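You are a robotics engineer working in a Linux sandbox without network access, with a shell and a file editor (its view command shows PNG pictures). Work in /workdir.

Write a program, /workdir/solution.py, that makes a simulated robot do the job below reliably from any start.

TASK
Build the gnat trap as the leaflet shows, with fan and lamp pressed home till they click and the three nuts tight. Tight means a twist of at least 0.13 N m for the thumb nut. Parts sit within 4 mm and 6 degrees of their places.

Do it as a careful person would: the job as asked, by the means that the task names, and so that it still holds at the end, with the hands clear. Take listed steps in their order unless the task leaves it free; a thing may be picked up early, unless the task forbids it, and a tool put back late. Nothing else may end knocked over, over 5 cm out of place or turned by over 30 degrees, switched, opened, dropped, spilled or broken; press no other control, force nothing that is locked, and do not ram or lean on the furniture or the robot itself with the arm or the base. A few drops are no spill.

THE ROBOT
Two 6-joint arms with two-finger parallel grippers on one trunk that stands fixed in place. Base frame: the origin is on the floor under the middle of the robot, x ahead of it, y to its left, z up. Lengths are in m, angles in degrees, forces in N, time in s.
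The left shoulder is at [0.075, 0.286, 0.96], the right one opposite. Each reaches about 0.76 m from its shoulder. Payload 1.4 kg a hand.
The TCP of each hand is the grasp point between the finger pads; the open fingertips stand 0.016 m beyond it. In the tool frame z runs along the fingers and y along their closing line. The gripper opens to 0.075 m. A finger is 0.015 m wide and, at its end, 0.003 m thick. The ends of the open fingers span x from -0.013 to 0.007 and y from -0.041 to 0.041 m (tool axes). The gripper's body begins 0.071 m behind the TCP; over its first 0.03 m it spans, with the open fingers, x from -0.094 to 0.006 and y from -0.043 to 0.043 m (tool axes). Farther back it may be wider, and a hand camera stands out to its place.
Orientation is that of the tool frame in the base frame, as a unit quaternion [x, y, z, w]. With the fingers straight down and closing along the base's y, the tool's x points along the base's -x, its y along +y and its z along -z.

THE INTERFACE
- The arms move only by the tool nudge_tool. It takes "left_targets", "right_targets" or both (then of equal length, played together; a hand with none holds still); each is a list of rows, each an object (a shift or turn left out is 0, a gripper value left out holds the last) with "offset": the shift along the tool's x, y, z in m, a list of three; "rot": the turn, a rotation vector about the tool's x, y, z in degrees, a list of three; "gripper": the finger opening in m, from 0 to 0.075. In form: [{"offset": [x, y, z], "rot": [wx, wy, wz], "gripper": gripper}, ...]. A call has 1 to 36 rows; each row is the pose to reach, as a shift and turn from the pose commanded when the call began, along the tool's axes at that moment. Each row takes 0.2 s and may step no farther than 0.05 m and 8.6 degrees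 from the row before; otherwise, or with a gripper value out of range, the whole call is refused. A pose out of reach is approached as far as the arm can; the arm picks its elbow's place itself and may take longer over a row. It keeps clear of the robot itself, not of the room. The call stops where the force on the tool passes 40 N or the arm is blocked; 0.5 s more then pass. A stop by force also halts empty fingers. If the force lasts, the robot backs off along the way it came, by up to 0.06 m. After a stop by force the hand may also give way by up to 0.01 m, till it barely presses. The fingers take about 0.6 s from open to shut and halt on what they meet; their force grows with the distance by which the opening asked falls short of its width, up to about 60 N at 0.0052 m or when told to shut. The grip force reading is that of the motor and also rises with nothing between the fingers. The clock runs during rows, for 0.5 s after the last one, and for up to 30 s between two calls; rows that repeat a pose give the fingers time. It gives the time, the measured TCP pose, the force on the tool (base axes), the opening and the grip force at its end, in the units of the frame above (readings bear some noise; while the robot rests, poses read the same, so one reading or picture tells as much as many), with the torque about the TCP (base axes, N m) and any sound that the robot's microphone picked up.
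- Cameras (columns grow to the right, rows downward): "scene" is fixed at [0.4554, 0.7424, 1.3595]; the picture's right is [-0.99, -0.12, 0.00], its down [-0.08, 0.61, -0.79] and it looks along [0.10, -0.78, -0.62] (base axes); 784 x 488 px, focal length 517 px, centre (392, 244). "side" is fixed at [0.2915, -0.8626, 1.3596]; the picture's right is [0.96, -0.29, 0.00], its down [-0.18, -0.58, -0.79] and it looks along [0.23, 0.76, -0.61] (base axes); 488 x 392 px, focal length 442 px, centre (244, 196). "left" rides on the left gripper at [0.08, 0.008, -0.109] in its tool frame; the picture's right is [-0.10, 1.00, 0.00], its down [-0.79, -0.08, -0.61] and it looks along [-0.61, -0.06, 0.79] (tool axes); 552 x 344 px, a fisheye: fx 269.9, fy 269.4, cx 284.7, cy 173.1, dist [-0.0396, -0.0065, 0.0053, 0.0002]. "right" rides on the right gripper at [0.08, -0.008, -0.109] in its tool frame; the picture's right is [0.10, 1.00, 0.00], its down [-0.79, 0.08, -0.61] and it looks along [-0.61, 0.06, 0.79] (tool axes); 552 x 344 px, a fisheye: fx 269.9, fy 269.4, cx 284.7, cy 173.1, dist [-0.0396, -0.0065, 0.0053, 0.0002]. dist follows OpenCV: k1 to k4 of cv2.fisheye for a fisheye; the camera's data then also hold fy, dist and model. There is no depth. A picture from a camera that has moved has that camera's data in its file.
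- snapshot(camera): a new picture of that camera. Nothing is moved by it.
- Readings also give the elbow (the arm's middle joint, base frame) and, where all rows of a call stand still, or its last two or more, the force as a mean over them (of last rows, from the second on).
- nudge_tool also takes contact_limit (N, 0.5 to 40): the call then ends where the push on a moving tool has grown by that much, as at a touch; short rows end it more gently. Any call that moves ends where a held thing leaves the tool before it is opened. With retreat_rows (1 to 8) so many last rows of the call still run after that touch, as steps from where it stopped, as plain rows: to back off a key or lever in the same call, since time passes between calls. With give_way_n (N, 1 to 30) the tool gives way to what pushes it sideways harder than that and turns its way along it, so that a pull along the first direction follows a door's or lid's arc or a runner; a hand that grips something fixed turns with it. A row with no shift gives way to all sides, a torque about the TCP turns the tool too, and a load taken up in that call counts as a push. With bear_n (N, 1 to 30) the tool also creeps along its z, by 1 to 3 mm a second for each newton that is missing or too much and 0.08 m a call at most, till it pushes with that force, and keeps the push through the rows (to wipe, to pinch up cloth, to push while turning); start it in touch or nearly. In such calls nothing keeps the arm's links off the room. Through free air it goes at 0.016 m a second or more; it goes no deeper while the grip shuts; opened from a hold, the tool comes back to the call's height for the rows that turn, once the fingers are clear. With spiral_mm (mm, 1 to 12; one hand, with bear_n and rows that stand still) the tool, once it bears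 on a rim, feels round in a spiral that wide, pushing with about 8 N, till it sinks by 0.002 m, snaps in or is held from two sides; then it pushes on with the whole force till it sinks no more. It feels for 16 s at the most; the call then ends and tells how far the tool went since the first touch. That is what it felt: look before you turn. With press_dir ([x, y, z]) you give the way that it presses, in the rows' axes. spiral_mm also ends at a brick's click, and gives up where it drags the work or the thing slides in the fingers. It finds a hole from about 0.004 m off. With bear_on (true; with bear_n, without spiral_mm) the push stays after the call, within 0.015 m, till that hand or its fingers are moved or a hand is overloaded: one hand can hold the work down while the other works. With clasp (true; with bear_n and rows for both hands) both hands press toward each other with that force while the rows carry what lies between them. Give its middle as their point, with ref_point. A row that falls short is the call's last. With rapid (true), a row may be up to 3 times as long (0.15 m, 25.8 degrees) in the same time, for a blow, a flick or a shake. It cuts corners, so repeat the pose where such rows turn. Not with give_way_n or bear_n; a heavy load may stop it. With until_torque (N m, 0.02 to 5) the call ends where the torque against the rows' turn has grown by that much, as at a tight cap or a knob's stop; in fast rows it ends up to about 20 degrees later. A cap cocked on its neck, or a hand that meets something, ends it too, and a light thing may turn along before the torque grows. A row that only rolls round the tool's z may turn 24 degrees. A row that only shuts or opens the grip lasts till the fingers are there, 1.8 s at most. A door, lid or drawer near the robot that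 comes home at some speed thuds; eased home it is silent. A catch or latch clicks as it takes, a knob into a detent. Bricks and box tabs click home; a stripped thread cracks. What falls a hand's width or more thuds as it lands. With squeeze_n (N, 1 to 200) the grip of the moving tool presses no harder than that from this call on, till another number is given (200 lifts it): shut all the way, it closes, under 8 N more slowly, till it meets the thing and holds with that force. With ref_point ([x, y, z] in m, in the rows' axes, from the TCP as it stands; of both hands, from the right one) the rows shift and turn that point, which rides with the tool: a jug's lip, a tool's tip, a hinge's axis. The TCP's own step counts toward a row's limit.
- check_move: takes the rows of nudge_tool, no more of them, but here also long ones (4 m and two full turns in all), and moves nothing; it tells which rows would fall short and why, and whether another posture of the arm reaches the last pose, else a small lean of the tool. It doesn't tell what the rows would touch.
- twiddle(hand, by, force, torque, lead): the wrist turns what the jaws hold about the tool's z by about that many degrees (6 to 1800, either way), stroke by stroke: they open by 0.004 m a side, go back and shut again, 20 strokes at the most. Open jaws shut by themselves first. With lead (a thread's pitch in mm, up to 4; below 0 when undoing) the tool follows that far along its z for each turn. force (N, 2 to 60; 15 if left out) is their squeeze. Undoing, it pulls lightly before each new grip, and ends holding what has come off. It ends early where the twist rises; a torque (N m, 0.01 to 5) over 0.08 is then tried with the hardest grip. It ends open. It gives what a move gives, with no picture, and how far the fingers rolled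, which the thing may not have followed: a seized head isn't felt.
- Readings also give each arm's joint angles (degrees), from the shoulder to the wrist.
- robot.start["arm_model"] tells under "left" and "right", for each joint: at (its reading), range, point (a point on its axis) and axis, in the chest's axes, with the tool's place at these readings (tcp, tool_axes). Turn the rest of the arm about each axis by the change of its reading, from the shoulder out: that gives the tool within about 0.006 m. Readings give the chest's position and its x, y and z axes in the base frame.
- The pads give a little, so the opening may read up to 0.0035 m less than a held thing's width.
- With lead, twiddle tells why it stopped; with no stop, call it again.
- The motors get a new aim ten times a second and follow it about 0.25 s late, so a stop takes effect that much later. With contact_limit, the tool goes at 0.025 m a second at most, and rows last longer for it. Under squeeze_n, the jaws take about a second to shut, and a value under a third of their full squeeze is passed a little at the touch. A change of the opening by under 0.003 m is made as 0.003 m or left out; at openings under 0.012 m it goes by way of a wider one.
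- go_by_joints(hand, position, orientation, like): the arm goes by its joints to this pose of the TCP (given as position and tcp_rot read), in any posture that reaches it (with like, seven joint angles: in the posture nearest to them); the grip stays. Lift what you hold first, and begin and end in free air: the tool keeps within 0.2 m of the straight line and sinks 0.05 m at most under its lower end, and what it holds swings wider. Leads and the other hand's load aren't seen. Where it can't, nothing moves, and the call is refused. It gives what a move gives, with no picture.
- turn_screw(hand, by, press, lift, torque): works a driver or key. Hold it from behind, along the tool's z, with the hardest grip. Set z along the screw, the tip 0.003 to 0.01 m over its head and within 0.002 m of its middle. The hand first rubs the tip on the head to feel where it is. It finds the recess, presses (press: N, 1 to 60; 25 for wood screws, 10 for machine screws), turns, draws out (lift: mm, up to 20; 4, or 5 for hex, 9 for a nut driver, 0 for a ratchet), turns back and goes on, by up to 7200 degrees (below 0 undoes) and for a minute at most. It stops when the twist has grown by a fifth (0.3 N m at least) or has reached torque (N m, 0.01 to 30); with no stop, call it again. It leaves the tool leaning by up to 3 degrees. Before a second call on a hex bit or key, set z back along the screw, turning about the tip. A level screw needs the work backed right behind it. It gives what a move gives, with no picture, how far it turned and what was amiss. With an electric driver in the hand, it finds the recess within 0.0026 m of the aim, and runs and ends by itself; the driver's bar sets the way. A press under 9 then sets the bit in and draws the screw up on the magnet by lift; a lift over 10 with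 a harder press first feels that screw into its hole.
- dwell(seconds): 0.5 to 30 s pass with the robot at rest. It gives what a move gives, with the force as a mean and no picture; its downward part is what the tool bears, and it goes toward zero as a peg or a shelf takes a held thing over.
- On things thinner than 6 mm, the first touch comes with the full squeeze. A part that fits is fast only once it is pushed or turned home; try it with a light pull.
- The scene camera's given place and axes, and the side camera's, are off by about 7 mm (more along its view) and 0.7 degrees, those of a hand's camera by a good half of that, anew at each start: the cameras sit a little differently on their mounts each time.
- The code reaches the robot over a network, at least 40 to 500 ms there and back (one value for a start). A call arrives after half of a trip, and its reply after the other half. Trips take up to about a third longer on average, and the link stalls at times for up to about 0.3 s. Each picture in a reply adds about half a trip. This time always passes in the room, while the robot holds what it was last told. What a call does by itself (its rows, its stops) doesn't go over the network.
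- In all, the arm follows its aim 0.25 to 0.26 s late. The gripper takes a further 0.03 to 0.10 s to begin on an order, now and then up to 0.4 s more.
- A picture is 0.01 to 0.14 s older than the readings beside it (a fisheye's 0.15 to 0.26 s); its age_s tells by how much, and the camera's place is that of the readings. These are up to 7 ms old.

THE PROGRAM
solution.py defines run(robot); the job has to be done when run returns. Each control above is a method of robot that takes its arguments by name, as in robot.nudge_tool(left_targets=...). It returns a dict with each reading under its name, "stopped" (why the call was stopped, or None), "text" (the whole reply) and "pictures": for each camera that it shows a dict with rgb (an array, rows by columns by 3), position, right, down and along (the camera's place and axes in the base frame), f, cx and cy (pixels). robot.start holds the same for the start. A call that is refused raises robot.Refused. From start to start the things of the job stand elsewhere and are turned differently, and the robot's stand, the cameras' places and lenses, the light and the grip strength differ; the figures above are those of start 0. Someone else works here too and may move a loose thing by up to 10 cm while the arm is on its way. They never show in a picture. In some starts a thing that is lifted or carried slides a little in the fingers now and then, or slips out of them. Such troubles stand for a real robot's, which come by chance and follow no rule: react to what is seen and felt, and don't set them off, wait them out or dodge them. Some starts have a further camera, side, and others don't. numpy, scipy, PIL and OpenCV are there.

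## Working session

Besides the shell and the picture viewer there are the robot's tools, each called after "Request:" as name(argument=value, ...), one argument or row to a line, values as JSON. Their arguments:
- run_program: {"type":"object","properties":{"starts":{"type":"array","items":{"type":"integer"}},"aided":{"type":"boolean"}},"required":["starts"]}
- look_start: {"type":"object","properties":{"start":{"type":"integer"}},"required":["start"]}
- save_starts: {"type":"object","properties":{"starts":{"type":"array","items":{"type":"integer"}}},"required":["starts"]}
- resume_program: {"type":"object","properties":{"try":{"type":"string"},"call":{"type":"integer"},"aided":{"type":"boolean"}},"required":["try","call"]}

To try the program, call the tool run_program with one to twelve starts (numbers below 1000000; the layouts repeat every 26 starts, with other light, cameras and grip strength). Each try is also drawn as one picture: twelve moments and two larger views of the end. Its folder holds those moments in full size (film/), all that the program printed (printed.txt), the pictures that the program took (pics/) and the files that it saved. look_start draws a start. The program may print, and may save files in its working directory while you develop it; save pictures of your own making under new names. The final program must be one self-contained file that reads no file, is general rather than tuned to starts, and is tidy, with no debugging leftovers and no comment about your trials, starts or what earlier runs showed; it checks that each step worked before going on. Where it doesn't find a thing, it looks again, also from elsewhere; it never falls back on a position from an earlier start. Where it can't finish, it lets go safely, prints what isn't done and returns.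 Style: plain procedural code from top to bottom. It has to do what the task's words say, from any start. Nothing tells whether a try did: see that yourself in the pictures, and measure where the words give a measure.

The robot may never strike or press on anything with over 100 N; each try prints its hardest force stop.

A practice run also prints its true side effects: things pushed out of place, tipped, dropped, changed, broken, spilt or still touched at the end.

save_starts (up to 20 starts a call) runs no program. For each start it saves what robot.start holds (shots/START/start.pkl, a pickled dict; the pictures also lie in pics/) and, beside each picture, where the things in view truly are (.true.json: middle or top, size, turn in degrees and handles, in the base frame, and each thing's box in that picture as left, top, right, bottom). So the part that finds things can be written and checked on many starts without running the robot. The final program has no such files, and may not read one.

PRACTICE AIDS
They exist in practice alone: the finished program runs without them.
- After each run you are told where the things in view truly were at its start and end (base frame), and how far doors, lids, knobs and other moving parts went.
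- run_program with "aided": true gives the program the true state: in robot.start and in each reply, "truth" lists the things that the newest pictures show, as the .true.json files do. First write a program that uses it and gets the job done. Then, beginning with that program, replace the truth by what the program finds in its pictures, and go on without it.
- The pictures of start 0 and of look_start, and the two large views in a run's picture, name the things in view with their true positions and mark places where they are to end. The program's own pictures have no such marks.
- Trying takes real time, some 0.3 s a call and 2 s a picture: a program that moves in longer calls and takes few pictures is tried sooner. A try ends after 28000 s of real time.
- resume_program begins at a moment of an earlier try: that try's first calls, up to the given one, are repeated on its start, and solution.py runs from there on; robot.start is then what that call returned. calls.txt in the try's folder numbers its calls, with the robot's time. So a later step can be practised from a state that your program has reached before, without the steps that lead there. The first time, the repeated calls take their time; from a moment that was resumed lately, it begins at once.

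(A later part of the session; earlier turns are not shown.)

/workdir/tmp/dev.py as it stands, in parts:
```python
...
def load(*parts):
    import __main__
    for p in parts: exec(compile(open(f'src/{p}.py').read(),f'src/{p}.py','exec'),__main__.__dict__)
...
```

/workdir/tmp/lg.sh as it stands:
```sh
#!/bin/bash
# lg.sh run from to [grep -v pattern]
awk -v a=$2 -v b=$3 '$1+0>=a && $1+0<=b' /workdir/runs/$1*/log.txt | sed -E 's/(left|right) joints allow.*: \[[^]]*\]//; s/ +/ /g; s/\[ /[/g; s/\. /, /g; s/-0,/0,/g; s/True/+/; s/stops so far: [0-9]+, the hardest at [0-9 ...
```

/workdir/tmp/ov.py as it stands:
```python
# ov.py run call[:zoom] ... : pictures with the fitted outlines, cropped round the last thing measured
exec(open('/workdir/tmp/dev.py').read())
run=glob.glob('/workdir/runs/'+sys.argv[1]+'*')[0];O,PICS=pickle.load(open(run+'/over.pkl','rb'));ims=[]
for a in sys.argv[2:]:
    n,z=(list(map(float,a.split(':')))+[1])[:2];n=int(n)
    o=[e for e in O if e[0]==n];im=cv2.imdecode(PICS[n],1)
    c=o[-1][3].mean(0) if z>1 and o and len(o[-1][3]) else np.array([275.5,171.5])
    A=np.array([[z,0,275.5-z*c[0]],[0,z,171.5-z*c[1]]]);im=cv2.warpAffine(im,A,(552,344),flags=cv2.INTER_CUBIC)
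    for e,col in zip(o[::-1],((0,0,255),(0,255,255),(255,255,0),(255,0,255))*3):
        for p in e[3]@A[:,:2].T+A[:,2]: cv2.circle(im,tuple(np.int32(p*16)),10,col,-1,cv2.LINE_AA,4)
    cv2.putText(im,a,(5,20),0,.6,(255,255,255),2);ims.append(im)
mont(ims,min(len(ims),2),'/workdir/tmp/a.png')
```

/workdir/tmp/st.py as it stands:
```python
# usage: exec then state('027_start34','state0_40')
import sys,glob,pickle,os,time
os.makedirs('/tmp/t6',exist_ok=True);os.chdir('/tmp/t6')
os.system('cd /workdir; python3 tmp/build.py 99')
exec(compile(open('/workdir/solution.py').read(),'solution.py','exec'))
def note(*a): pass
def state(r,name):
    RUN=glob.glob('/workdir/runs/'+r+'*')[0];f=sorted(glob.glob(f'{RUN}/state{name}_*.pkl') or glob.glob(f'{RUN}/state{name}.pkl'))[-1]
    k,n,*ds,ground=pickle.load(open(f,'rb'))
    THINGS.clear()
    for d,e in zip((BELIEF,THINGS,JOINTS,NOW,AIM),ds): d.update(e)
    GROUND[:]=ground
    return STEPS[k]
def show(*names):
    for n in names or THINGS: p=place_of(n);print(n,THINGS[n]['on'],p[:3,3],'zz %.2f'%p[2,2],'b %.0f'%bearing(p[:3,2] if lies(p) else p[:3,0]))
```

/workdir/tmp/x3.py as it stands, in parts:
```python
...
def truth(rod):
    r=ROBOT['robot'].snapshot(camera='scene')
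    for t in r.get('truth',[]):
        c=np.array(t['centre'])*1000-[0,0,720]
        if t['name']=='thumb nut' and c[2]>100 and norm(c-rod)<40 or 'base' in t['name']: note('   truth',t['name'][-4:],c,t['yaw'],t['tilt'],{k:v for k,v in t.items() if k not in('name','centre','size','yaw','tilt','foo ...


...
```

```bash
cd /workdir; for s in 43 45 46 47 48 57 58 59 60 62 63 66; do echo "== $s"; grep -E "^ *[0-9]+ (down|thread|seen|plan nut|tight)" runs/032_start$s/log.txt | awk '/plan nut/{p=1} p' | cut -c1-110; done | head -190
```

```text
== 43
 533 plan nut 12 right 40 1.1
 560 down 0.0 [ 1.9 -0.2  0.2] 2.1
 560 thread 35
 565 seen [True] [-0.1  0.2  0.1 -2.1 -0.6  0. ]
 688 tight False 166.99 2345.0 base [536.7  -4.1] 1.51
 690 plan nut 11 right 30 0.9
 716 down 0.0 [ 0.3  0.4 -1.3] 3.9
 716 thread 40
 721 seen [True] [ 0.3  0.7  0.4 -1.  -0.6  0. ]
 829 tight False 167.0 2390.0 base [533.7  -2.5] 0.11
 831 plan nut 13 right 20 0.8
 857 down 0.0 [ 0.6 -0.5 -0.4] 3.6
 857 thread 60
 862 seen [True] [-0.2 -0.6  0.6 -1.7 -0.3 -0. ]
 977 tight False 166.98 2345.0 base [526.7  -3.1] -4.06
== 45
 495 plan nut 12 right 30 1.0
 521 down 0.0 [ 1.1 -0.8 -0.2] 4.0
 521 thread 25
 526 seen [True] [-0.   0.1  1.3 -1.9 -1.   0. ]
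 657 tight False 167.04 2415.0 base [499.7 -44.1] 0.9
 659 plan nut 13 right 20 0.7
 685 down 0.0 [ 1.1 -0.6 -0.2] 3.0
 685 thread 55
 690 seen [True] [ 2.6 -1.9  0.3 -0.3 -1.5 -0. ]
 824 tight False 167.0 2430.0 base [498.5 -42.5] -1.4
 827 plan nut 11 right 20 0.7
 885 plan nut 4 right 20 0.7
 933 plan nut 4 right 10 0.5
 959 down 0.0 [-0.3 -0.2  0.5] 5.7
 959 thread 60
 964 seen [True] [-0.1  0.6  1.8  1.4 -1.5 -0. ]
1085 tight False 167.02 2430.0 base [490.8 -39.1] -6.27
== 46
 578 plan nut 13 right 30 0.8
 604 down 0.0 [-0.5 -0.3  1.1] 5.2
 604 thread 40
 609 seen [True] [-1.2 -0.4  0.1 -1.9 -0.2  0. ]
 736 tight False 167.01 2415.0 base [ 543.  -174.2] -0.04
 738 plan nut 12 right 20 0.6
 765 down 0.0 [ 1.3 -0.1  1. ] 4.0
 765 thread 60
 770 seen [True] [-1.1 -1.   5.6  1.4  0.  -0. ]
 773 plan nut 12 right 25 0.4
 826 plan nut 4 right 25 1.2
 852 down 0.0 [-0.6 -0.3  0.2] 4.9
 852 thread 25
 857 seen [True] [-0.4 -0.3 -0.6  0.4 -0.9 -0. ]
 992 tight True 167.0 2235.0 base [ 539.9 -171.7] 0.34
1202 plan nut 4 right 50 5.3
1229 down 0.0 [-0.7 -1.7 -0.3] 2.5
1229 thread 0
1234 seen [True] [ 0.7 -0.2 -0.4 -0.1 -0.6 -0. ]
1359 tight False 167.04 2430.0 base [ 517.7 -179.5] -19.9
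== 47
 563 plan nut 9 right 25 0.7
 589 down 0.0 [-0.3 -0.1  1.7] 8.2
 594 down 0.0 [0.1 1.2 1.8] 8.2
 603 down 0.0 [-0.6 -0.1  1.9] 7.7
 608 down 0.0 [-1.3  0.   1.6] 7.8
 613 down 0.0 [ 0.2 -0.1  1.8] 8.2
 618 down 0.0 [0.5 0.5 1.6] 8.7
 627 down 0.0 [-0.4  0.   1.7] 10.0
 632 down 0.0 [-0.   0.2  2.4] 7.6
 637 down 0.0 [1.8 0.5 1.7] 6.6
 637 thread 40
 642 seen [True] [ 3.5 -1.6 -0.4 -0.6  0.1  0. ]
 727 tight False 167.04 2190.0 base [487.  -67.1] -6.91
 729 plan nut 8 right 25 0.6
 755 down 0.0 [-0.1 -0.4 -0.2] 5.4
 755 thread 60
 760 seen [True] [ 0.2 -0.8  0.3 -2.3 -0.9  0. ]
 864 tight False 166.94 2250.0 base [486.2 -67.8] -8.27
 866 plan nut 10 right 5 0.7
 892 down 0.0 [-0.4 -0.8 -0.1] 6.3
 892 thread 60
 897 seen [True] [-0.  -0.5 -0.8  1.6  0.5 -0. ]
 983 tight False 167.01 2155.0 base [483.2 -66.5] -10.11
== 48
 628 plan nut 10 right 25 0.7
 654 down 0.0 [ 0.6 -0.7  0.8] 4.5
 654 thread 45
 659 seen [True] [ 0.2 -0.8  0.4 -2.8  0.1  0. ]
 765 tight False 166.96 2230.0 base [ 506.2 -103.7] -3.05
 768 plan nut 8 right 15 0.6
 794 down 0.0 [-0.5 -0.5  0.4] 1.0
 794 thread 60
 799 seen [True] [ 1.  -1.4 -2.   0.8 -0.5 -0. ]
 900 tight False 166.97 2215.0 base [ 506.6 -103.2] -3.34
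 902 plan nut 9 right 5 0.7
 928 down 0.0 [ 0.5 -0.2 -0.6] 4.3
 928 thread 60
 933 seen [True] [-0.5  0.7  1.3  1.3 -0.1 -0. ]
1031 tight False 167.0 2245.0 base [ 500.3 -100.3] -8.16
== 57
 565 plan nut 13 left 45 1.1
 591 down 0.0 [-0.3 -0.4 -0.4] 3.5
 591 thread 35
 596 seen [True] [ 1.5 -0.7  0.1  0.5 -1.8 -0. ]
 716 tight False 167.0 2250.0 base [568.1  51.3] -9.44
 718 plan nut 12 left 25 0.9
 747 down 0.0 [ 0.3 -0.6 -0.4] 0.9
 747 thread 60
 752 seen [True] [-0.5 -1.7  0.   0.8  0.1 -0. ]
 847 tight False 166.87 2205.0 base [567.   50.9] -9.39
 850 plan nut 11 right 30 0.9
 876 down 0.0 [ 1.  -0.2 -0.3] 3.7
 876 thread 40
 881 seen [True] [-0.8  0.2  1.1 -1.2 -1.1  0. ]
 987 tight False 167.0 2260.0 base [563.1  52.2] -9.76
== 58
 534 plan nut 13 right 25 0.6
 560 down 0.0 [ 0.6 -0.1 -0. ] 4.4
 560 thread 45
 565 seen [True] [ 0.  -0.5 -0.1 -1.7  0.5 -0. ]
 673 tight False 166.99 2230.0 base [ 524.9 -173.9] 39.01
 676 plan nut 11 right 25 0.7
 702 down 0.0 [ 1.9 -1.7 -0.1] 3.4
 702 thread 60
 707 seen [True] [ 0.4 -1.6  0.6 -3.   0.9 -0. ]
 793 tight False 167.0 2155.0 base [ 525.5 -174.8] 39.45
 796 plan nut 12 right 20 0.7
 822 down 0.0 [-0.6 -0.2  0.3] 4.7
 822 thread 60
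 827 seen [True] [ 0.5 -0.8 -0.8  1.3 -1.3  0. ]
 921 tight False 167.09 2155.0 base [ 524.  -175.7] 38.37
== 59
 506 plan nut 12 right 30 0.9
 531 down 0.0 [-0.2 -0.3 -0.1] 4.4
 531 thread 50
 536 seen [True] [ 0.  -0.1  0.  -1.4 -0.2  0. ]
 642 tight False 167.09 2230.0 base [487.8 -63.7] -1.28
 644 plan nut 13 right 15 0.7
 671 down 0.0 [-0.6 -0.2  0.2] 4.7
 671 thread 60
 676 seen [True] [ 1.2 -0.3 -1.2  1.8  0.4 -0. ]
 773 tight False 167.02 2225.0 base [487.4 -63.8] -2.88
 775 plan nut 11 right 45 1.6
 801 down 0.0 [-0.1 -1.8 -2.8] 1.3
 801 thread 60
 806 seen [True] [ 0.2 -1.8 -0.7 -2.   0.1  0. ]
 910 tight False 167.01 2245.0 base [483.4 -63. ] -1.83
== 60
 602 plan nut 10 right 20 0.5
 628 down 0.0 [-0.3  0.2  0. ] 4.3
 628 thread 60
 633 seen [True] [-0.5  0.9  1.4  0.7 -0.6 -0. ]
 727 tight False 166.99 2170.0 base [ 490.7 -181.3] 7.66
 730 plan nut 9 right 15 0.5
 756 down 0.0 [ 1.1 -0.6 -0.3] 2.8
 756 thread 60
 761 seen [True] [ 0.3 -0.1  0.7  1.2 -0.5 -0. ]
 845 tight False 166.93 2165.0 base [ 486.4 -182.7] 4.04
 848 plan nut 8 right 25 0.6
 874 down 0.0 [-0.5 -0.4  0.1] 7.6
 874 thread 60
 879 seen [True] [ 0.2 -0.6  0.1 -2.2 -0.4  0. ]
 965 tight False 167.03 2165.0 base [ 484.7 -183.9] 2.14
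== 62
 658 plan nut 11 left 50 1.3
 684 down 0.0 [ 0.1  0.6 -0.2] -0.5
 684 thread 40
 689 seen [True] [ 0.2 -0.1 -0.   0.4 -1.6 -0. ]
 916 tight False 166.92 2205.0 base [603.2  44.9] 17.79
 919 plan nut 4 right 45 1.2
 946 down 0.0 [-0.2 -0.2 -1.2] 3.9
 946 thread 25
 951 seen [True] [ 0.3 -0.3 -0.2 -1.1 -0.5  0. ]
1039 tight False 166.95 2195.0 base [602.4  43.8] 17.43
1041 plan nut 5 right 40 1.2
1067 down 0.0 [-0.   0.1 -1.1] 2.3
1067 thread 35
1072 seen [True] [ 0.9 -0.3 -0.1 -1.9 -0.6 -0. ]
1162 tight False 166.99 2185.0 base [597.8  41.6] 15.11
== 63
 548 plan nut 11 right 45 1.2
 574 down 0.0 [-0.1 -0.3 -0.2] 2.0
 574 thread 30
 579 seen [True] [ 0.5 -0.   0.2 -1.6 -0.2  0. ]
 744 tight False 167.0 2550.0 base [580.  -54.5] -2.32
 746 plan nut 12 left 35 1.0
 795 plan nut 5 left 35 0.8
 821 down 0.0 [ 0.2 -0.1  1.4] 3.1
 821 thread 45
 826 seen [True] [ 0.6 -0.4  0.1  1.1 -1.2 -0. ]
 943 tight False 167.01 2295.0 base [576.  -53.4] -3.49
 945 plan nut 4 right 52 2.1
 977 down 0.0 [-0.5  0.2 -0.6] 3.2
 977 thread 60
```

```bash
cd /workdir; cat > tmp/nt.py <<'E'
import pickle,sys,glob,numpy as np
T=pickle.load(open(glob.glob('/workdir/runs/'+sys.argv[1]+'*')[0]+'/truth.pkl','rb'))
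a,b=int(sys.argv[2]),int(sys.argv[3])
for n in sorted(T):
    if a<=n<=b and T[n]:
        ths=T[n] if isinstance(T[n],list) else T[n].get('things',T[n])
        if n==sorted(k for k in T if k>=a and T[k])[0]: print(ths[0])
        print(n,[(t['name'][:12],np.round(np.array(t.get('middle',t.get('top')))*1000,1).tolist(),t.get('size')) for t in ths if 'nut' in t['name'] and t.get('middle',t.get('top'))[2]>0.85])
E
python3 tmp/nt.py 032_start66 620 760 | cut -c1-260; W=150 tmp/lg.sh 032_start66 660 1170 ' see | r [0-9]+ t| l [0-9]+ t' | awk 'NR<12 || NR%12==0' | head -50
```

```text
{'name': 'gnat trap base', 'centre': [0.637, -0.044, 0.807], 'size': [0.164, 0.164, 0.175], 'yaw': 103.0, 'tilt': 0, 'foot_top_z': [0.72, 0.895]}
 663 nut z 171.3 600.0 turn 0.2 base [627.3 -42.9] -46.2
 674 nut z 170.49 900.0 turn 0.0 base [627.5 -43.1] -46.2
 685 nut z 169.65 1200.0 turn 0.23 base [627.5 -43.6] -45.97
 696 nut z 168.82 1500.0 turn 0.35 base [627.5 -44.1] -45.62
 707 nut z 167.81 1800.0 turn 0.27 base [627.5 -44.4] -45.88
 718 nut z 167.21 2100.0 turn 0.6 base [627.4 -44.4] -45.28
 722 idle -0.04 [-1.6, -0.3, 16.7]
 723 twist 2125.0 0.14 0 [1.2, 0.1, 19.1]
 726 twist 2140.0 0.14 0 [0.2, -1.1, 18.6]
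 727 twist 2155.0 0.12 0 [2.0, 0.4, 18.1]
 728 twist 2175.0 0.13 0 [-2.1, -1.3, 17.8]
 731 nut z 166.93 2175.0 turn 0.49 base [627.4 -44.5] -45.77
 756 idle -0.02 [-0.3, 0.9, 16.8]
 778 idle -0.0 [1.3, 0.4, 18.4]
 800 twist 2650.0 0.12 0 [-0.7, -1.3, 16.9]
 822 twist 2800.0 0.06 0 [1.6, -0.3, 19.1]
 844 twist 2975.0 0.07 0 [-0.8, 0.1, 20.6]
 868 twist 3130.0 0.09 0 [-2.4, -0.9, 19.3]
 892 nut z 166.99 3300.0 turn 0.07 base [628.5 -48.8] -47.77
 917 idle -0.04 [2.4, 1.9, 17.5]
 941 twist 3640.0 0.11 0 [2.0, 0.9, 18.8]
 967 twist 3780.0 0.12 0 [3.1, 1.8, 16.2]
 993 twist 3950.0 0.08 0 [-1.5, -0.1, 17.8]
1017 nut z 167.01 4125.0 turn 0.54 base [628.8 -51.8] -50.12
1042 idle -0.02 [0.7, 0.8, 17.7]
1068 idle -0.05 [0.8, 0.6, 17.6]
1091 nut z 167.0 4575.0 turn 0.1 base [629.5 -53.6] -51.26
1116 twist 4740.0 0.08 0 [2.1, 0.1, 18.6]
1165 == step 16 a nut real 11102 cpu 441Traceback (most recent call last):
  File "/workdir/tmp/nt.py", line 8, in <module>
    print(n,[(t['name'][:12],np.round(np.array(t.get('middle',t.get('top')))*1000,1).tolist(),t.get('size')) for t in ths if 'nut' in t['name'] and t.get('middle',t.get('top'))[2]>0.85])
                                                                                                                                                    ~~~~~~~~~~~~~~~~~~~~~~~~~~~~^^^
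TypeError: 'NoneType' object is not subscriptable
```

```bash
cd /workdir; sed -i "s/t.get('middle',t.get('top'))/t['centre']/g" tmp/nt.py; python3 tmp/nt.py 032_start66 600 760 | cut -c1-260; python3 tmp/nt.py 032_start46 745 800 | cut -c1-260; python3 tmp/ov.py 032_start66 632:3 641:3 652:3 663:3
```

```text
{'name': 'gnat trap base', 'centre': [0.637, -0.044, 0.807], 'size': [0.164, 0.164, 0.175], 'yaw': 103.0, 'tilt': 0, 'foot_top_z': [0.72, 0.895]}
603 []
605 []
607 []
611 []
615 []
618 []
621 []
622 []
624 []
625 []
631 []
632 []
640 []
641 []
651 []
652 []
662 []
663 []
673 []
674 []
684 []
685 []
695 []
696 []
706 []
707 []
717 []
718 []
730 []
731 []
741 []
742 []
751 []
752 []
{'name': 'gnat trap base', 'centre': [0.541, -0.166, 0.807], 'size': [0.164, 0.164, 0.175], 'yaw': -89.0, 'tilt': 0, 'foot_top_z': [0.72, 0.895]}
745 [('thumb nut', [605.0, -164.0, 893.0], [0.022, 0.022, 0.012])]
749 [('thumb nut', [605.0, -164.0, 893.0], [0.022, 0.022, 0.012])]
753 [('thumb nut', [505.0, -109.0, 924.0], [0.022, 0.022, 0.012]), ('thumb nut', [605.0, -164.0, 893.0], [0.022, 0.022, 0.012])]
756 [('thumb nut', [505.0, -109.0, 924.0], [0.022, 0.022, 0.012]), ('thumb nut', [605.0, -164.0, 893.0], [0.022, 0.022, 0.012])]
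759 [('thumb nut', [507.0, -110.0, 915.0], [0.022, 0.022, 0.012]), ('thumb nut', [605.0, -164.0, 893.0], [0.022, 0.022, 0.012])]
760 [('thumb nut', [507.0, -110.0, 915.0], [0.022, 0.022, 0.012]), ('thumb nut', [605.0, -164.0, 893.0], [0.022, 0.022, 0.012])]
762 [('thumb nut', [507.0, -109.0, 905.0], [0.022, 0.022, 0.012]), ('thumb nut', [605.0, -164.0, 893.0], [0.022, 0.022, 0.012])]
763 [('thumb nut', [507.0, -109.0, 905.0], [0.022, 0.022, 0.012]), ('thumb nut', [605.0, -164.0, 893.0], [0.022, 0.022, 0.012])]
769 [('thumb nut', [518.0, -115.0, 897.0], [0.022, 0.022, 0.012]), ('thumb nut', [605.0, -164.0, 893.0], [0.022, 0.022, 0.012])]
770 [('thumb nut', [518.0, -115.0, 897.0], [0.022, 0.022, 0.012]), ('thumb nut', [605.0, -164.0, 893.0], [0.022, 0.022, 0.012])]
776 [('thumb nut', [518.0, -115.0, 897.0], [0.022, 0.022, 0.012]), ('thumb nut', [605.0, -164.0, 893.0], [0.022, 0.022, 0.012])]
778 [('thumb nut', [518.0, -115.0, 897.0], [0.022, 0.022, 0.012]), ('thumb nut', [605.0, -164.0, 893.0], [0.022, 0.022, 0.012])]
780 [('thumb nut', [518.0, -115.0, 897.0], [0.022, 0.022, 0.012]), ('thumb nut', [605.0, -164.0, 893.0], [0.022, 0.022, 0.012])]
790 [('thumb nut', [525.0, -114.0, 897.0], [0.022, 0.022, 0.012]), ('thumb nut', [605.0, -164.0, 893.0], [0.022, 0.022, 0.012])]
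792 [('thumb nut', [525.0, -114.0, 897.0], [0.022, 0.022, 0.012]), ('thumb nut', [605.0, -164.0, 893.0], [0.022, 0.022, 0.012])]
794 [('thumb nut', [525.0, -114.0, 897.0], [0.022, 0.022, 0.012]), ('thumb nut', [605.0, -164.0, 893.0], [0.022, 0.022, 0.012])]
796 [('thumb nut', [525.0, -114.0, 897.0], [0.022, 0.022, 0.012]), ('thumb nut', [605.0, -164.0, 893.0], [0.022, 0.022, 0.012])]
798 [('thumb nut', [525.0, -114.0, 897.0], [0.022, 0.022, 0.012]), ('thumb nut', [605.0, -164.0, 893.0], [0.022, 0.022, 0.012])]
800 [('thumb nut', [525.0, -114.0, 897.0], [0.022, 0.022, 0.012]), ('thumb nut', [605.0, -164.0, 893.0], [0.022, 0.022, 0.012])]
```

View /workdir/tmp/a.png

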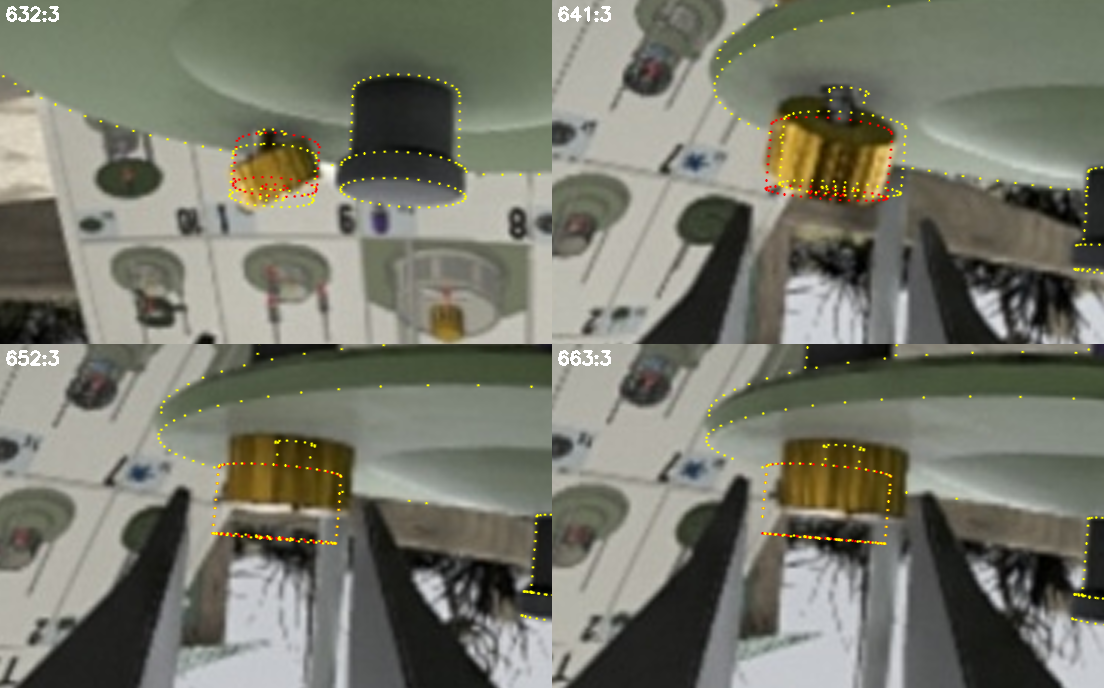

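```bash
cd /workdir; W=170 tmp/lg.sh 032_start48 300 320; echo; W=170 tmp/lg.sh 032_start60 292 312
```

```text
 300 l 2 t730 z117.8 F [-1.2 3.1 0.7] T0.00 gap14.4/29 
 301 l 7 t732 z111.9 F [-2.7 1.2 8.7] T-0.03 gap14.4/30 
 301 down 0.0 [5.2 -1.2 7.4] 8.7
 302 l 3 t733 z117.1 F [-5.8 5.8 0.1] T-0.02 gap14.4/30 
 304 see r303 base + 0.69 625 [0.2 -0.1 0, 0, 0, -0.1] chi 0
 304 see l304 base + 0.66 777 [0.5 1.2 0, 0.1 0, 0.1] chi 1
 304 see r303 duct + 0.72 187 [0, 0.1 0, 0, 0, 0, ] chi 0
 304 see l304 duct + 0.62 274 [0.1 -0.1 0.1 0, 0, 0, ] chi 2
 304 held rotor SLID [-0.1 0.4 0.7 1, 12.4 0.6] 0.65 0.76 | still 0.47 0.59
 304 miss [-3.1 -0.4 1.3 -0.6 12.1 -1, ]
 305 l 6 t737 z113.2 F [2.2 -0.9 -0.4] T0.00 gap14.4/30 
 307 see r306 base + 0.68 617 [0, -0.1 0, 0, 0, 0, ] chi 0
 307 see l307 base + 0.66 811 [-0.8 -1.2 0.5 0, 0, -0.1] chi 1
 307 see r306 duct + 0.71 189 [0, 0, 0, 0, 0, -0.] chi 0
 307 see l307 duct + 0.65 276 [0, 0, 0, 0, 0, -0.] chi 1
 307 held rotor [0, -0.1 0, 0.1 0.1 0.1] 0.54 0.92 | still 0.54 0.92
 307 miss [0.1 1.9 -1.4 0, 0.6 -0.1]
 308 l 2 t740 z114.7 F [-0.8 1.3 -0.8] T-0.02 gap14.4/30 
 309 l 6 t742 z107.7 F [-0.6 0.5 5.4] T-0.02 gap14.4/29 
 309 down 0.0 [4.2 0.7 5.5] 5.4
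 310 l 3 t743 z115.0 F [1.9 -3.3 -1.1] T0.05 gap14.4/30 
 312 see r311 base + 0.67 618 [0.2 -0.1 0, 0, 0, -0.2] chi 0
 312 see l312 base + 0.61 784 [0.1 0.6 0.7 0, 0, 0.2] chi 2
 312 see r311 duct + 0.72 190 [0, 0.1 0, 0, 0, 0, ] chi 0
 312 see l312 duct + 0.57 275 [0, 0, 0.1 0, 0, 0, ] chi 2
 312 held rotor SLID [3.9 -0.8 0.2 0.5 27.7 -1, ] 0.65 0.92 | still 0.46 0.57
 313 r 2 t747 z125.7 F [-0.4 0.2 -0.1] T-0.03 gap75.1/0 
 314 r 31 t754 z300.3 F [2, 0.5 2.3] T0.05 gap75.1/0 
 316 see r315 base + 0.68 289 [0.7 -4, -0.8 -0.2 0, -0.2] chi 5
 316 see l316 base + 0.61 759 [0, 0, 0, 0, 0, 0.1] chi 1
 316 see r315 duct + 0.66 87 [0.1 0, -0.1 0, 0, 0, ] chi 0
 316 see l316 duct + 0.63 254 [0, 0, 0, 0, 0, -0.] chi 1
 316 held rotor [0, -0.2 0.3 0.3 0.3 0.1] 0.7 0.89 | still 0.7 0.89
 317 r 13 t760 z280.9 F [1.7 -0.4 0.7] T-0.02 gap75.1/0 
 317 TROUBLE the grip does not suit the place 1492
 318 l 2 t761 z115.4 F [0.9 -0.2 0.2] T0.00 gap14.4/30 
 319 l 2 t778 z115.8 F [-0.4 1.1 -0.6] T0.02 gap21.5/0 
 320 l 2 t779 z114.6 F [1.7 -2.2 -0.5] T-0.01 gap31.4/0 

 292 r 2 t727 z118.4 F [0.3 0.6 0.7] T0.03 gap14.6/26 
 294 see l293 base + 0.73 634 [0, 0, 0, 0, 0, -0.] chi 1
 294 see r294 base + 0.73 790 [0.4 -1.1 0.3 0, 0, -0.1] chi 7
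 294 see l293 duct + 0.76 184 [0, 0, 0, 0, 0, 0.] chi 1
 294 see r294 duct + 0.71 268 [0, 0, 0, 0, 0, 0.] chi 1
 294 held rotor [0.1 0, -0.1 0, -0.1 0, ] 0.52 0.93 | still 0.52 0.93
 294 miss [-0.9 0.5 -0.6 0.1 -0.2 -0.1]
 295 r 2 t731 z118.6 F [-0.7 -0.1 -0.9] T-0.03 gap14.6/26 
 296 r 6 t733 z111.5 F [-4.6 -1.1 9.2] T-0.01 gap14.8/27 
 296 down 0.0 [6.3 0.1 4.6] 9.2
 297 r 4 t734 z119.1 F [-0.1 0.6 -0.7] T-0.01 gap14.8/27 
 299 see l298 base + 0.76 629 [0.5 0.1 0, 0, 0, -0.1] chi 0
 299 see r299 base + 0.72 800 [-0.6 0.2 0.4 0, 0, -0.1] chi 3
 299 see l298 duct + 0.74 185 [0.1 -0.2 0, 0, 0, 0.1] chi 1
 299 see r299 duct + 0.67 270 [0.1 0.1 0, 0, 0, 0, ] chi 1
 299 held rotor SLID [-2.2 -0.1 3.3 0.6 28, 0.7] 0.83 0.85 | still 0.61 0.57
 299 miss [-2.9 -1, 1.3 -0.6 27.9 -1.3]
 300 r 12 t740 z118.0 F [-0.7 -0.5 0.5] T-0.02 gap14.8/26 
 302 see l301 base + 0.76 621 [0, 0, 0, 0, 0, -0.] chi 0
 302 see r302 base + 0.70 716 [-0.1 -0.4 0.2 0.1 0, -0.1] chi 1
 302 see l301 duct + 0.81 185 [0.1 -0.1 0, 0, 0, 0, ] chi 1
 302 see r302 duct + 0.67 186 [0.1 0, 0, 0.1 0, 0, ] chi 1
 302 held rotor SLID [0.2 -0.2 -0.9 0.6 -8.8 -0.3] 0.82 0.74 | still 0.81 0.63
 302 miss [2.8 -0.4 1.9 -0.6 -8.8 -0.6]
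 303 r 5 t744 z116.8 F [0.2 0.8 -2.2] T0.01 gap14.8/27 
 305 see l304 base + 0.76 622 [0, 0, 0, 0, 0, -0.] chi 0
 305 see r305 base + 0.70 797 [0.1 -0.6 0.2 0, 0, -0.1] chi 0
 305 see l304 duct + 0.79 185 [0, 0, 0, 0, 0, 0.] chi 0
 305 see r305 duct + 0.69 261 [0, 0, 0, 0.1 0, -0.1] chi 1
 305 held rotor SLID [-1.4 -0.3 -0.1 0.1 8.5 0, ] 0.85 0.74 | still 0.55 0.83
 305 miss [-0.7 0.3 0.7 -0.7 8.3 -0.3]
 306 r 5 t748 z115.9 F [0.3 -0.8 -0.9] T0.01 gap14.8/27 
 308 see l307 base + 0.73 619 [0, 0, 0, 0, 0, -0.] chi 0
 308 see r308 base + 0.67 730 [-0.1 0.5 0, 0.1 0, 0.1] chi 0
 308 see l307 duct + 0.77 184 [0, 0, 0, 0, 0, 0.] chi 0
 308 see r308 duct + 0.67 184 [0.1 0, 0, 0, 0, 0, ] chi 1
 308 held rotor SLID [-0.2 -0.3 1, 0.4 8.4 0, ] 0.87 0.56 | still 0.7 0.57
 309 l 29 t757 z274.6 F [2.4 0.6 1.6] T0.01 gap75.0/0 
 309 TROUBLE the grip does not suit the place 1492
 310 r 2 t758 z115.6 F [-0.4 -1.1 1, ] T0.02 gap14.8/26 
 311 r 2 t775 z115.8 F [0.2 -0.1 -0.5] T-0.02 gap21.0/0 
 312 r 2 t776 z115.5 F [-0.6 -0.4 -0.3] T0.01 gap30.8/0 
```

```bash
cd /workdir; grep -n "TROUBLE\|stopped\|plan turn" runs/032_start62/log.txt | cut -c1-220; grep -h "plan turn" runs/032_start*/log.txt | awk '{print $6,$7,$8-$9}' | sort | uniq -c | sort -k2,2 -k3,3n | tr '\n' ';'; cat tmp/jq.py
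```

```text
1023: 691 plan turn nut 11 left 55 20.0 -65.0
1093: 743 TROUBLE the hand met something 1127
1095: 745   . r 24 t1861 z211.9 F [0.8 0.3 0.9] T-0.01 gap74.8/0 stopped in row 2 (left hand): the force on the tool passed its limit at 40 N (the readings are from after the stop); the commanded pose is now the measured
1096: 745 TROUBLE the hand met something on its way 1157
1101: 749 TROUBLE the hand met something 1127
1137: 793 plan turn nut 13 left 55 15.0 -60.0
1167: 815 TROUBLE the fingers missed the nut 1808
1206: 860 plan turn nut 6 left 55 15.0 -60.0
1339: 953 plan turn nut 4 left 35 25.0 -75.0
1504:1074 plan turn nut 5 right 55 77.5 -22.5
      7 left 35 100;      1 left 45 100;      1 left 50 100;      1 left 55 100;      1 left 55 85;      1 left 55 90;      2 left 55 75;     15 right 35 100;      1 right 40 100;      1 right 45 65;      2 right 50 100;      1 right 55 100;      1 right 55 75;      3 right 55 80;      3 right 55 85;exec(open('/workdir/tmp/st.py').read())
M=pickle.load(open(glob.glob('/workdir/runs/'+sys.argv[1]+'*')[0]+'/moves.pkl','rb'))
for n,h,aim,a,r in M:
    if any(int(x.split('-')[0])<=n<=int(x.split('-')[-1]) for x in sys.argv[2:]):
        NOW.update(r);w=a[h+'_targets'][-1];p=aim@screw(np.r_[np.multiply(w['offset'],1000),w['rot']])
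        print(n,h[0],len(a[h+'_targets']),'cmd',p[:3,3],joints_for(h,p),'lag',(reading(h)-p)[:3,3],joints_for(h,reading(h))-joints_for(h,p),'F',np.array(r[h+'_wrist_force']))
```

```bash
cd /workdir; W=150 tmp/lg.sh 032_start48 280 420 ' see | [rl] [0-9]+ t| find ' | head -60; echo; W=150 tmp/lg.sh 032_start60 309 420 ' see | [rl] [0-9]+ t| find ' | head -30; for s in 43 45 46 47 57 58 59 62 63 66; do echo "== $s"; awk '/== step 7/{p=1} /== step 9/{p=0} p' runs/032_start$s/log.txt | grep -E "plan|down|seen|TROUBLE|SLID" | cut -c1-100 | tr '\n' ';' | sed -E 's/ +/ /g'; echo; done
```

```text
 285 held rotor [0.4 0.1 -0.9 -0.4 -0.5 1, ] 0.87 | still 0.87
 289 held rotor [0.3 0, -0.6 -0.2 0.1 -0.1] 0.84 | still 0.84
 296 held rotor SLID [1.4 0.7 -2.3 0, 0, -0.3] 0.76 0.88 | still 0.67 0.9
 296 miss [-2.7 1.8 14.7 -0.2 -0.2 0.6]
 299 held rotor [-0.3 0, 0, 0.1 0, 0, ] 0.66 0.9 | still 0.66 0.9
 299 miss [0.8 -0.4 3.1 -0.2 -0.2 0.2]
 301 down 0.0 [5.2 -1.2 7.4] 8.7
 304 held rotor SLID [-0.1 0.4 0.7 1, 12.4 0.6] 0.65 0.76 | still 0.47 0.59
 304 miss [-3.1 -0.4 1.3 -0.6 12.1 -1, ]
 307 held rotor [0, -0.1 0, 0.1 0.1 0.1] 0.54 0.92 | still 0.54 0.92
 307 miss [0.1 1.9 -1.4 0, 0.6 -0.1]
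 309 down 0.0 [4.2 0.7 5.5] 5.4
 312 held rotor SLID [3.9 -0.8 0.2 0.5 27.7 -1, ] 0.65 0.92 | still 0.46 0.57
 316 held rotor [0, -0.2 0.3 0.3 0.3 0.1] 0.7 0.89 | still 0.7 0.89
 317 TROUBLE the grip does not suit the place 1492
 363 survey missing []
 363 == step 7 the fan real 3136 cpu 411
 363 == step 8 the fan's click real 3136 cpu 411
 363 plan press rotor right 10
 373 press 8 [0.7 -0.4 2.3 0.1 0.2 0, ] 1.15
 374 press 14 [1.2 1, 3.2 0, 0.6 -0.1] 2.0
 375 press 20 [2.4 1.1 4.4 0, 0.4 -0.1] 2.85
 376 press 26 [3.5 1.3 7, -0.1 0.7 -0.1] 3.71
 382 == step 9 the grid real 3292 cpu 414
 382 plan grid left 35 1.6
 393 held grid [0.4 0.8 0.6 0, 0.3 0, ] 0.91 | still 0.91
 396 held grid [0.1 0, -0.1 0, 0.1 0, ] 0.77 | still 0.77
 403 held grid [0.1 0, -0.3 -0.1 -0.1 0, ] 0.7 0.82 | still 0.7 0.82
 403 miss [-1.6 -1.8 10.7 0.2 0.2 -0.3]
 406 held grid [0, 0, -0.2 -0.1 0.1 0, ] 0.76 0.83 | still 0.76 0.83
 406 miss [0.9 -1.9 2.9 0.1 -0.1 -0.4]
 409 held grid [0, 0, 0, 0, 0, -0.] 0.75 0.84 | still 0.75 0.84
 409 miss [0, -1.1 1, 0.1 0.1 0, ]
 411 down 0.0 [1.4 0.7 -0.6] 5.7
 415 seen [+] [0.1 0.1 0.5 0.8 0.2 0, ]
 417 == step 10 the lamp real 3514 cpu 434
 417 plan lamp left 90 2.3

 309 TROUBLE the grip does not suit the place 1492
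 355 survey missing []
 355 == step 7 the fan real 2968 cpu 402
 355 == step 8 the fan's click real 2968 cpu 402
 355 plan press rotor right 5
 365 press 8 [-0.1 -0.1 2.3 -0.1 0.2 0, ] 0.51
 366 press 14 [0.3 0.1 3.1 0, 0.1 -0.1] 0.85
 367 press 20 [0.9 0.5 4, -0.1 0.2 -0.1] 1.25
 368 press 26 [1.1 0.5 6.1 -0.1 0.3 -0.1] 1.62
 374 == step 9 the grid real 3144 cpu 404
 374 plan relay grid left [412.5 101, 0, ] 3
 385 held grid [0.8 0.5 0, 0.1 0.4 0, ] 0.91 | still 0.91
 388 held grid [0, 0, -0.2 0, 0.1 0, ] 0.9 | still 0.9
 394 plan grid right 25 1.0
 405 held grid [0.1 0.4 -0.4 0.1 -0.1 0, ] 0.92 | still 0.92
 408 held grid [0.2 0, -0.3 -0.1 0.1 0, ] 0.82 | still 0.82
 415 held grid [0, -0.1 -0.2 -0.1 0.3 0, ] 0.87 0.79 | still 0.87 0.79
 415 miss [0.4 0.8 17.4 0, 0, 0.2]
 418 held grid [-0.2 0, 0.3 0.1 -0.2 -0.1] 0.81 0.84 | still 0.81 0.84
 418 miss [0.5 1.8 0.6 0.2 -0.2 0.3]
 420 down 0.0 [0.6 0.6 -0.3] 3.5
== 43
 268 plan rotor left 25 0.8; 295 down 0.0 [ 1.2 -0.3 0. ] 5.1; 303 seen [True] [-0.3 0.3 -0.2 -0.6 -0.1 -0.1];
== 45
 253 plan rotor left 25 0.9; 277 held rotor SLID [ 0.1 -0.1 -0.6 0.1 1.2 -0.1] 0.6 0.92 | still 0.55 0.92; 279 down 0.0 [-0.5 0.1 1. ] 6.1; 287 seen [True] [-0.6 -0.5 -0.1 -0.6 -0.2 0.4];
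== 46
 256 plan rotor right 35 1.2; 280 held rotor SLID [ 0.5 -0. -1.3 -0. -0.2 -0.2] 0.69 0.93 | still 0.62 0.93; 282 down 0.0 [7.2 1.1 4.2] 9.7; 285 held rotor SLID [ 0.8 -0.1 0.7 -0.4 32.6 -0.6] 0.72 0.81 | still 0.45 0.55; 288 held rotor SLID [ -0.9 0. 1. 0.1 -16.1 -0.2] 0.74 0.64 | still 0.51 0.62; 291 held rotor SLID [ 0.4 0.1 0.9 -0.4 15.4 -0.2] 0.57 0.9 | still 0.48 0.71; 294 held rotor SLID [ -2.7 0.1 0.9 -0.3 -11.7 0.1] 0.78 0.76 | still 0.49 0.64; 297 held rotor SLID [ 0.7 0. 0.5 0.9 14.9 -1. ] 0.77 0.95 | still 0.54 0.84; 299 down 0.0 [3.4 0.2 3.3] 2.5; 312 seen [None, None, True] [ 0.7 0.1 -0. 0.6 0. 1.8]; 314 plan press rotor right 15;
== 47
 255 plan rotor left 25 1.2; 260 TROUBLE the rotor is not where it was 1479; 303 plan rotor right 25 0.9; 328 held rotor SLID [ 0.9 -0.1 -1.7 -0. 0.9 -0.4] 0.74 0.91 | still 0.57 0.91; 333 down 0.0 [-0.7 -0.6 6.8] 17.6; 338 down 0.0 [-0.5 0.2 7.2] 16.2; 341 held rotor SLID [-0.4 -0.1 0.9 -0.3 -1.3 -0.3] 0.63 0.94 | still 0.53 0.93; 347 down 0.0 [-0.8 0.1 0.3] 3.8; 354 seen [True] [-0.5 -0.2 0.2 0.2 0.5 -0.1];
== 57
 291 plan rotor left 25 1.0; 317 held rotor SLID [ 0.4 -0.1 -1.7 -0.1 0.8 -0. ] 0.76 0.93 | still 0.68 0.93; 322 down 0.0 [6.6 5.6 5.3] 6.2; 325 held rotor SLID [-0. 0.6 0.6 1.6 26.8 -0. ] 0.65 0.77 | still 0.61 0.45; 336 held rotor SLID [-1.9 -0.6 3.7 1. 8.4 1.2] 0.82 0.86 | still 0.66 0.73; 339 held rotor SLID [ 0.6 -0.1 -1.2 0. -10.8 0. ] 0.8 0.76 | still 0.47 0.62; 344 down 0.0 [1.6 0.3 1.9] 4.9; 353 seen [True] [-1.9 -0.6 0.5 0.5 -0.7 1.2];
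== 58
 285 plan rotor right 25 1.0; 312 down 0.0 [-0.4 0.8 0.8] 5.0; 320 seen [True] [-0. -0.6 0.7 0.7 0.6 0. ];
== 59
 255 plan rotor left 25 0.8; 281 down 0.0 [-0.5 0.3 0.9] 3.0; 289 seen [True] [-1. 0.7 0.7 0.7 -0.2 0.6];
== 62
 267 plan rotor right 40 1.2; 291 held rotor SLID [ 0.6 -0.1 -0.6 -0.6 -1.4 -0.6] 0.59 0.88 | still 0.55 0.87; 293 down 0.0 [-0. 0.3 6.1] 12.8; 296 held rotor SLID [ 0. 0.1 -0.8 -0.1 1.6 0.1] 0.64 0.83 | still 0.56 0.85; 298 down 0.0 [-0.9 -0.4 6.6] 11.5; 305 held rotor SLID [ 0.2 0.2 0.5 0.4 2.8 -0.7] 0.53 0.92 | still 0.52 0.87; 307 down 0.0 [-0. 0.5 7.1] 12.4; 312 down 0.0 [-0. -0.6 6.7] 11.0; 317 down 0.0 [ 1.4 -0.2 6.8] 11.8; 320 held rotor SLID [ 0.9 0.1 -1.4 -0. -2.7 0.1] 0.62 0.9 | still 0.57 0.87; 322 down 0.0 [1.2 0.7 7.1] 12.0; 329 held rotor SLID [ 0.6 0.1 -0.5 0.9 1.3 -0.2] 0.57 0.86 | still 0.48 0.85; 331 down 0.0 [1.7 0.6 7.7] 11.9; 334 held rotor SLID [-1.3 -0.2 2.2 0.1 -1.1 0.1] 0.58 0.85 | still 0.49 0.86; 337 held rotor SLID [-0.1 0. -0.9 0.4 4. 0.5] 0.83 0.8 | still 0.65 0.89; 339 down 0.0 [0.7 1. 7.2] 12.0; 344 down 0.0 [1.1 1. 7.1] 10.7; 352 down 0.0 [1.1 0.3 6.8] 11.3; 355 held rotor SLID [-0.7 -0. 1.3 0.5 0.7 0.2] 0.61 0.83 | still 0.55 0.83; 361 down 0.0 [0.6 0. 5.7] 10.8; 366 down 0.0 [1.4 0.1 6.5] 10.7; 371 down 0.0 [1.6 0.4 6.4] 11.0; 379 down 0.0 [ 0.7 -0.6 1. ] 3.4; 388 seen [True] [-1. 0.1 -0.8 -0.3 -0.4 -0.3];
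== 63
 284 plan rotor left 54 1.8; 309 held rotor SLID [-0.6 0.5 0.6 0.7 4.5 0. ] 0.75 0.8 | still 0.64 0.85; 312 held rotor SLID [ 1.9 -0. -1.1 0.1 -7. -0.3] 0.73 0.72 | still 0.73 0.55; 317 down 0.0 [ 0.3 -1.6 1.1] 3.3; 324 seen [True] [ 0.7 -0.2 -0.2 -0.1 -0.6 1.1];
== 66
 280 plan rotor left 50 1.5; 306 down 0.0 [0.9 0.5 0.5] 2.9; 315 seen [True] [-0.1 0.2 1.4 1.3 0.4 0.4]; 317 plan press rotor left 50;
```

```bash
cd /workdir; W=260 tmp/lg.sh 032_start62 728 750 ' see ' ; python3 tmp/jq.py 032_start62 736-746
```

```text
 728 l 12 t1821 z233.7 F [-6.4 6.2 11.9] T0.04 gap19.4/34 + 35 
 729 l 11 t1824 z201.5 F [-6.4 3.3 -0.8] T-0.03 gap30.4/0 + 
 731 nut z 170.12 1020.0 turn 1.09 base [597.8 39, ] 18.5
 732 l 2 t1827 z201.8 F [-4.6 2.9 -0.6] T-0.03 gap30.4/0 
 733 l 12 t1831 z243.0 F [-3.8 6.8 18.9] T0.04 gap19.7/34 + 35 
 734 l 11 t1834 z202.9 F [-5, 2.6 0, ] T-0.01 gap29.6/0 + 
 735 l 12 t1838 z214.5 F [-5.4 2.3 0.4] T-0.07 gap19.7/34 + 35 
 736 l 11 t1842 z200.1 F [-0.6 0.4 -2.4] T0.03 gap29.6/0 + 
 737 l 12 t1845 z246.5 F [-5, 5.6 16.2] T0.03 gap19.7/34 + 35 
 738 l 11 t1849 z203.7 F [5.5 -4.1 0, ] T0.03 gap29.6/0 + 
 739 l 12 t1852 z244.2 F [-5.4 8.3 16.8] T-0.01 gap19.4/32 + 35 
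 740 l 11 t1856 z201.0 F [-7.2 5.5 -1.8] T0.04 gap30.4/0 + 
 742 nut z 169.19 1360.0 turn 1.64 base [603, 38.6] 16.86
 743 l 3 t1858 z230.3 F [-4.4 2.3 16.6] T-0.03 gap30.4/0 
 743 TROUBLE the hand met something 1127
 744 r 2 t1860 z211.8 F [0.2 0.2 0.6] T0.03 gap74.8/0 
 745 r 24 t1861 z211.9 F [0.8 0.3 0.9] T-0.01 gap74.8/0 stopped in row 2 (left hand): the force on the tool passed its limit at 40 N (the readings are from after the stop); the commanded pose is now the measured one
 745 TROUBLE the hand met something on its way 1157
 746 r 2 t1862 z211.9 F [0.2 -0.9 1.2] T-0.05 gap74.8/0 
 747 r 24 t1868 z278.5 F [0.5 1, -0.5] T0.04 gap74.8/0 
 748 l 2 t1869 z202.1 F [-3.5 2.3 0.3] T0.03 gap40.3/0 
 749 l 11 t1872 z228.2 F [5.6 -4.2 0.6] T-0.03 gap40.3/0 
 749 TROUBLE the hand met something 1127
 750 l 2 t1874 z227.0 F [2.3 -1.3 0.2] T-0.01 gap50.5/0 Traceback (most recent call last):
  File "/workdir/tmp/jq.py", line 1, in <module>
    exec(open('/workdir/tmp/st.py').read())
    ~~~~^^^^^^^^^^^^^^^^^^^^^^^^^^^^^^^^^^^
  File "<string>", line 5, in <module>
  File "solution.py", line 15, in <module>
    from ._kdtree import *
    from ._ckdtree import cKDTree, cKDTreeNode  # type: ignore[import-not-found]
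    ^^^^^^^^^^^^^^^^^^^^^^^^^^^^^^^^^^^^^^^^^^
  File "scipy/spatial/_ckdtree.pyx", line 11, in init scipy.spatial._ckdtree
    from ._base import *
    from ._sputils import (asmatrix, check_reshape_kwargs, check_shape,
                           get_sum_dtype, isdense, isscalarlike, _todata,
                           matrix, validateaxis, getdtype, is_pydata_spmatrix)
    from scipy._lib._util import np_long, np_ulong
    from scipy._lib._array_api import (Array, array_namespace, is_lazy_array,
                                       is_numpy, is_marray, xp_result_device,
                                       xp_size, xp_result_type)
    from scipy._lib.array_api_compat import (
    ...<11 lines>...
    )
    from numpy import *  # noqa: F403  # pyright: ignore[reportWildcardImportFromLibrary]
    ^^^^^^^^^^^^^^^^^^^
  File "<frozen importlib._bootstrap>", line 1418, in _handle_fromlist
  File "<frozen importlib._bootstrap>", line 1420, in _handle_fromlist
    import numpy.testing as testing
    from ._private import extbuild
    import pathlib
    from ._local import *
    import ntpath
  File "<frozen importlib._bootstrap>", line 1360, in _find_and_load
  File "<frozen importlib._bootstrap>", line 1331, in _find_and_load_unlocked
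  File "<frozen importlib._bootstrap>", line 935, in _load_unlocked
  File "<frozen importlib._bootstrap>", line 1176, in exec_module
  File "<frozen ntpath>", line 172, in <module>
  File "/workdir/tmp/nt.py", line 3, in <module>
    a,b=int(sys.argv[2]),int(sys.argv[3])
        ~~~^^^^^^^^^^^^^
ValueError: invalid literal for int() with base 10: '736-746'
```

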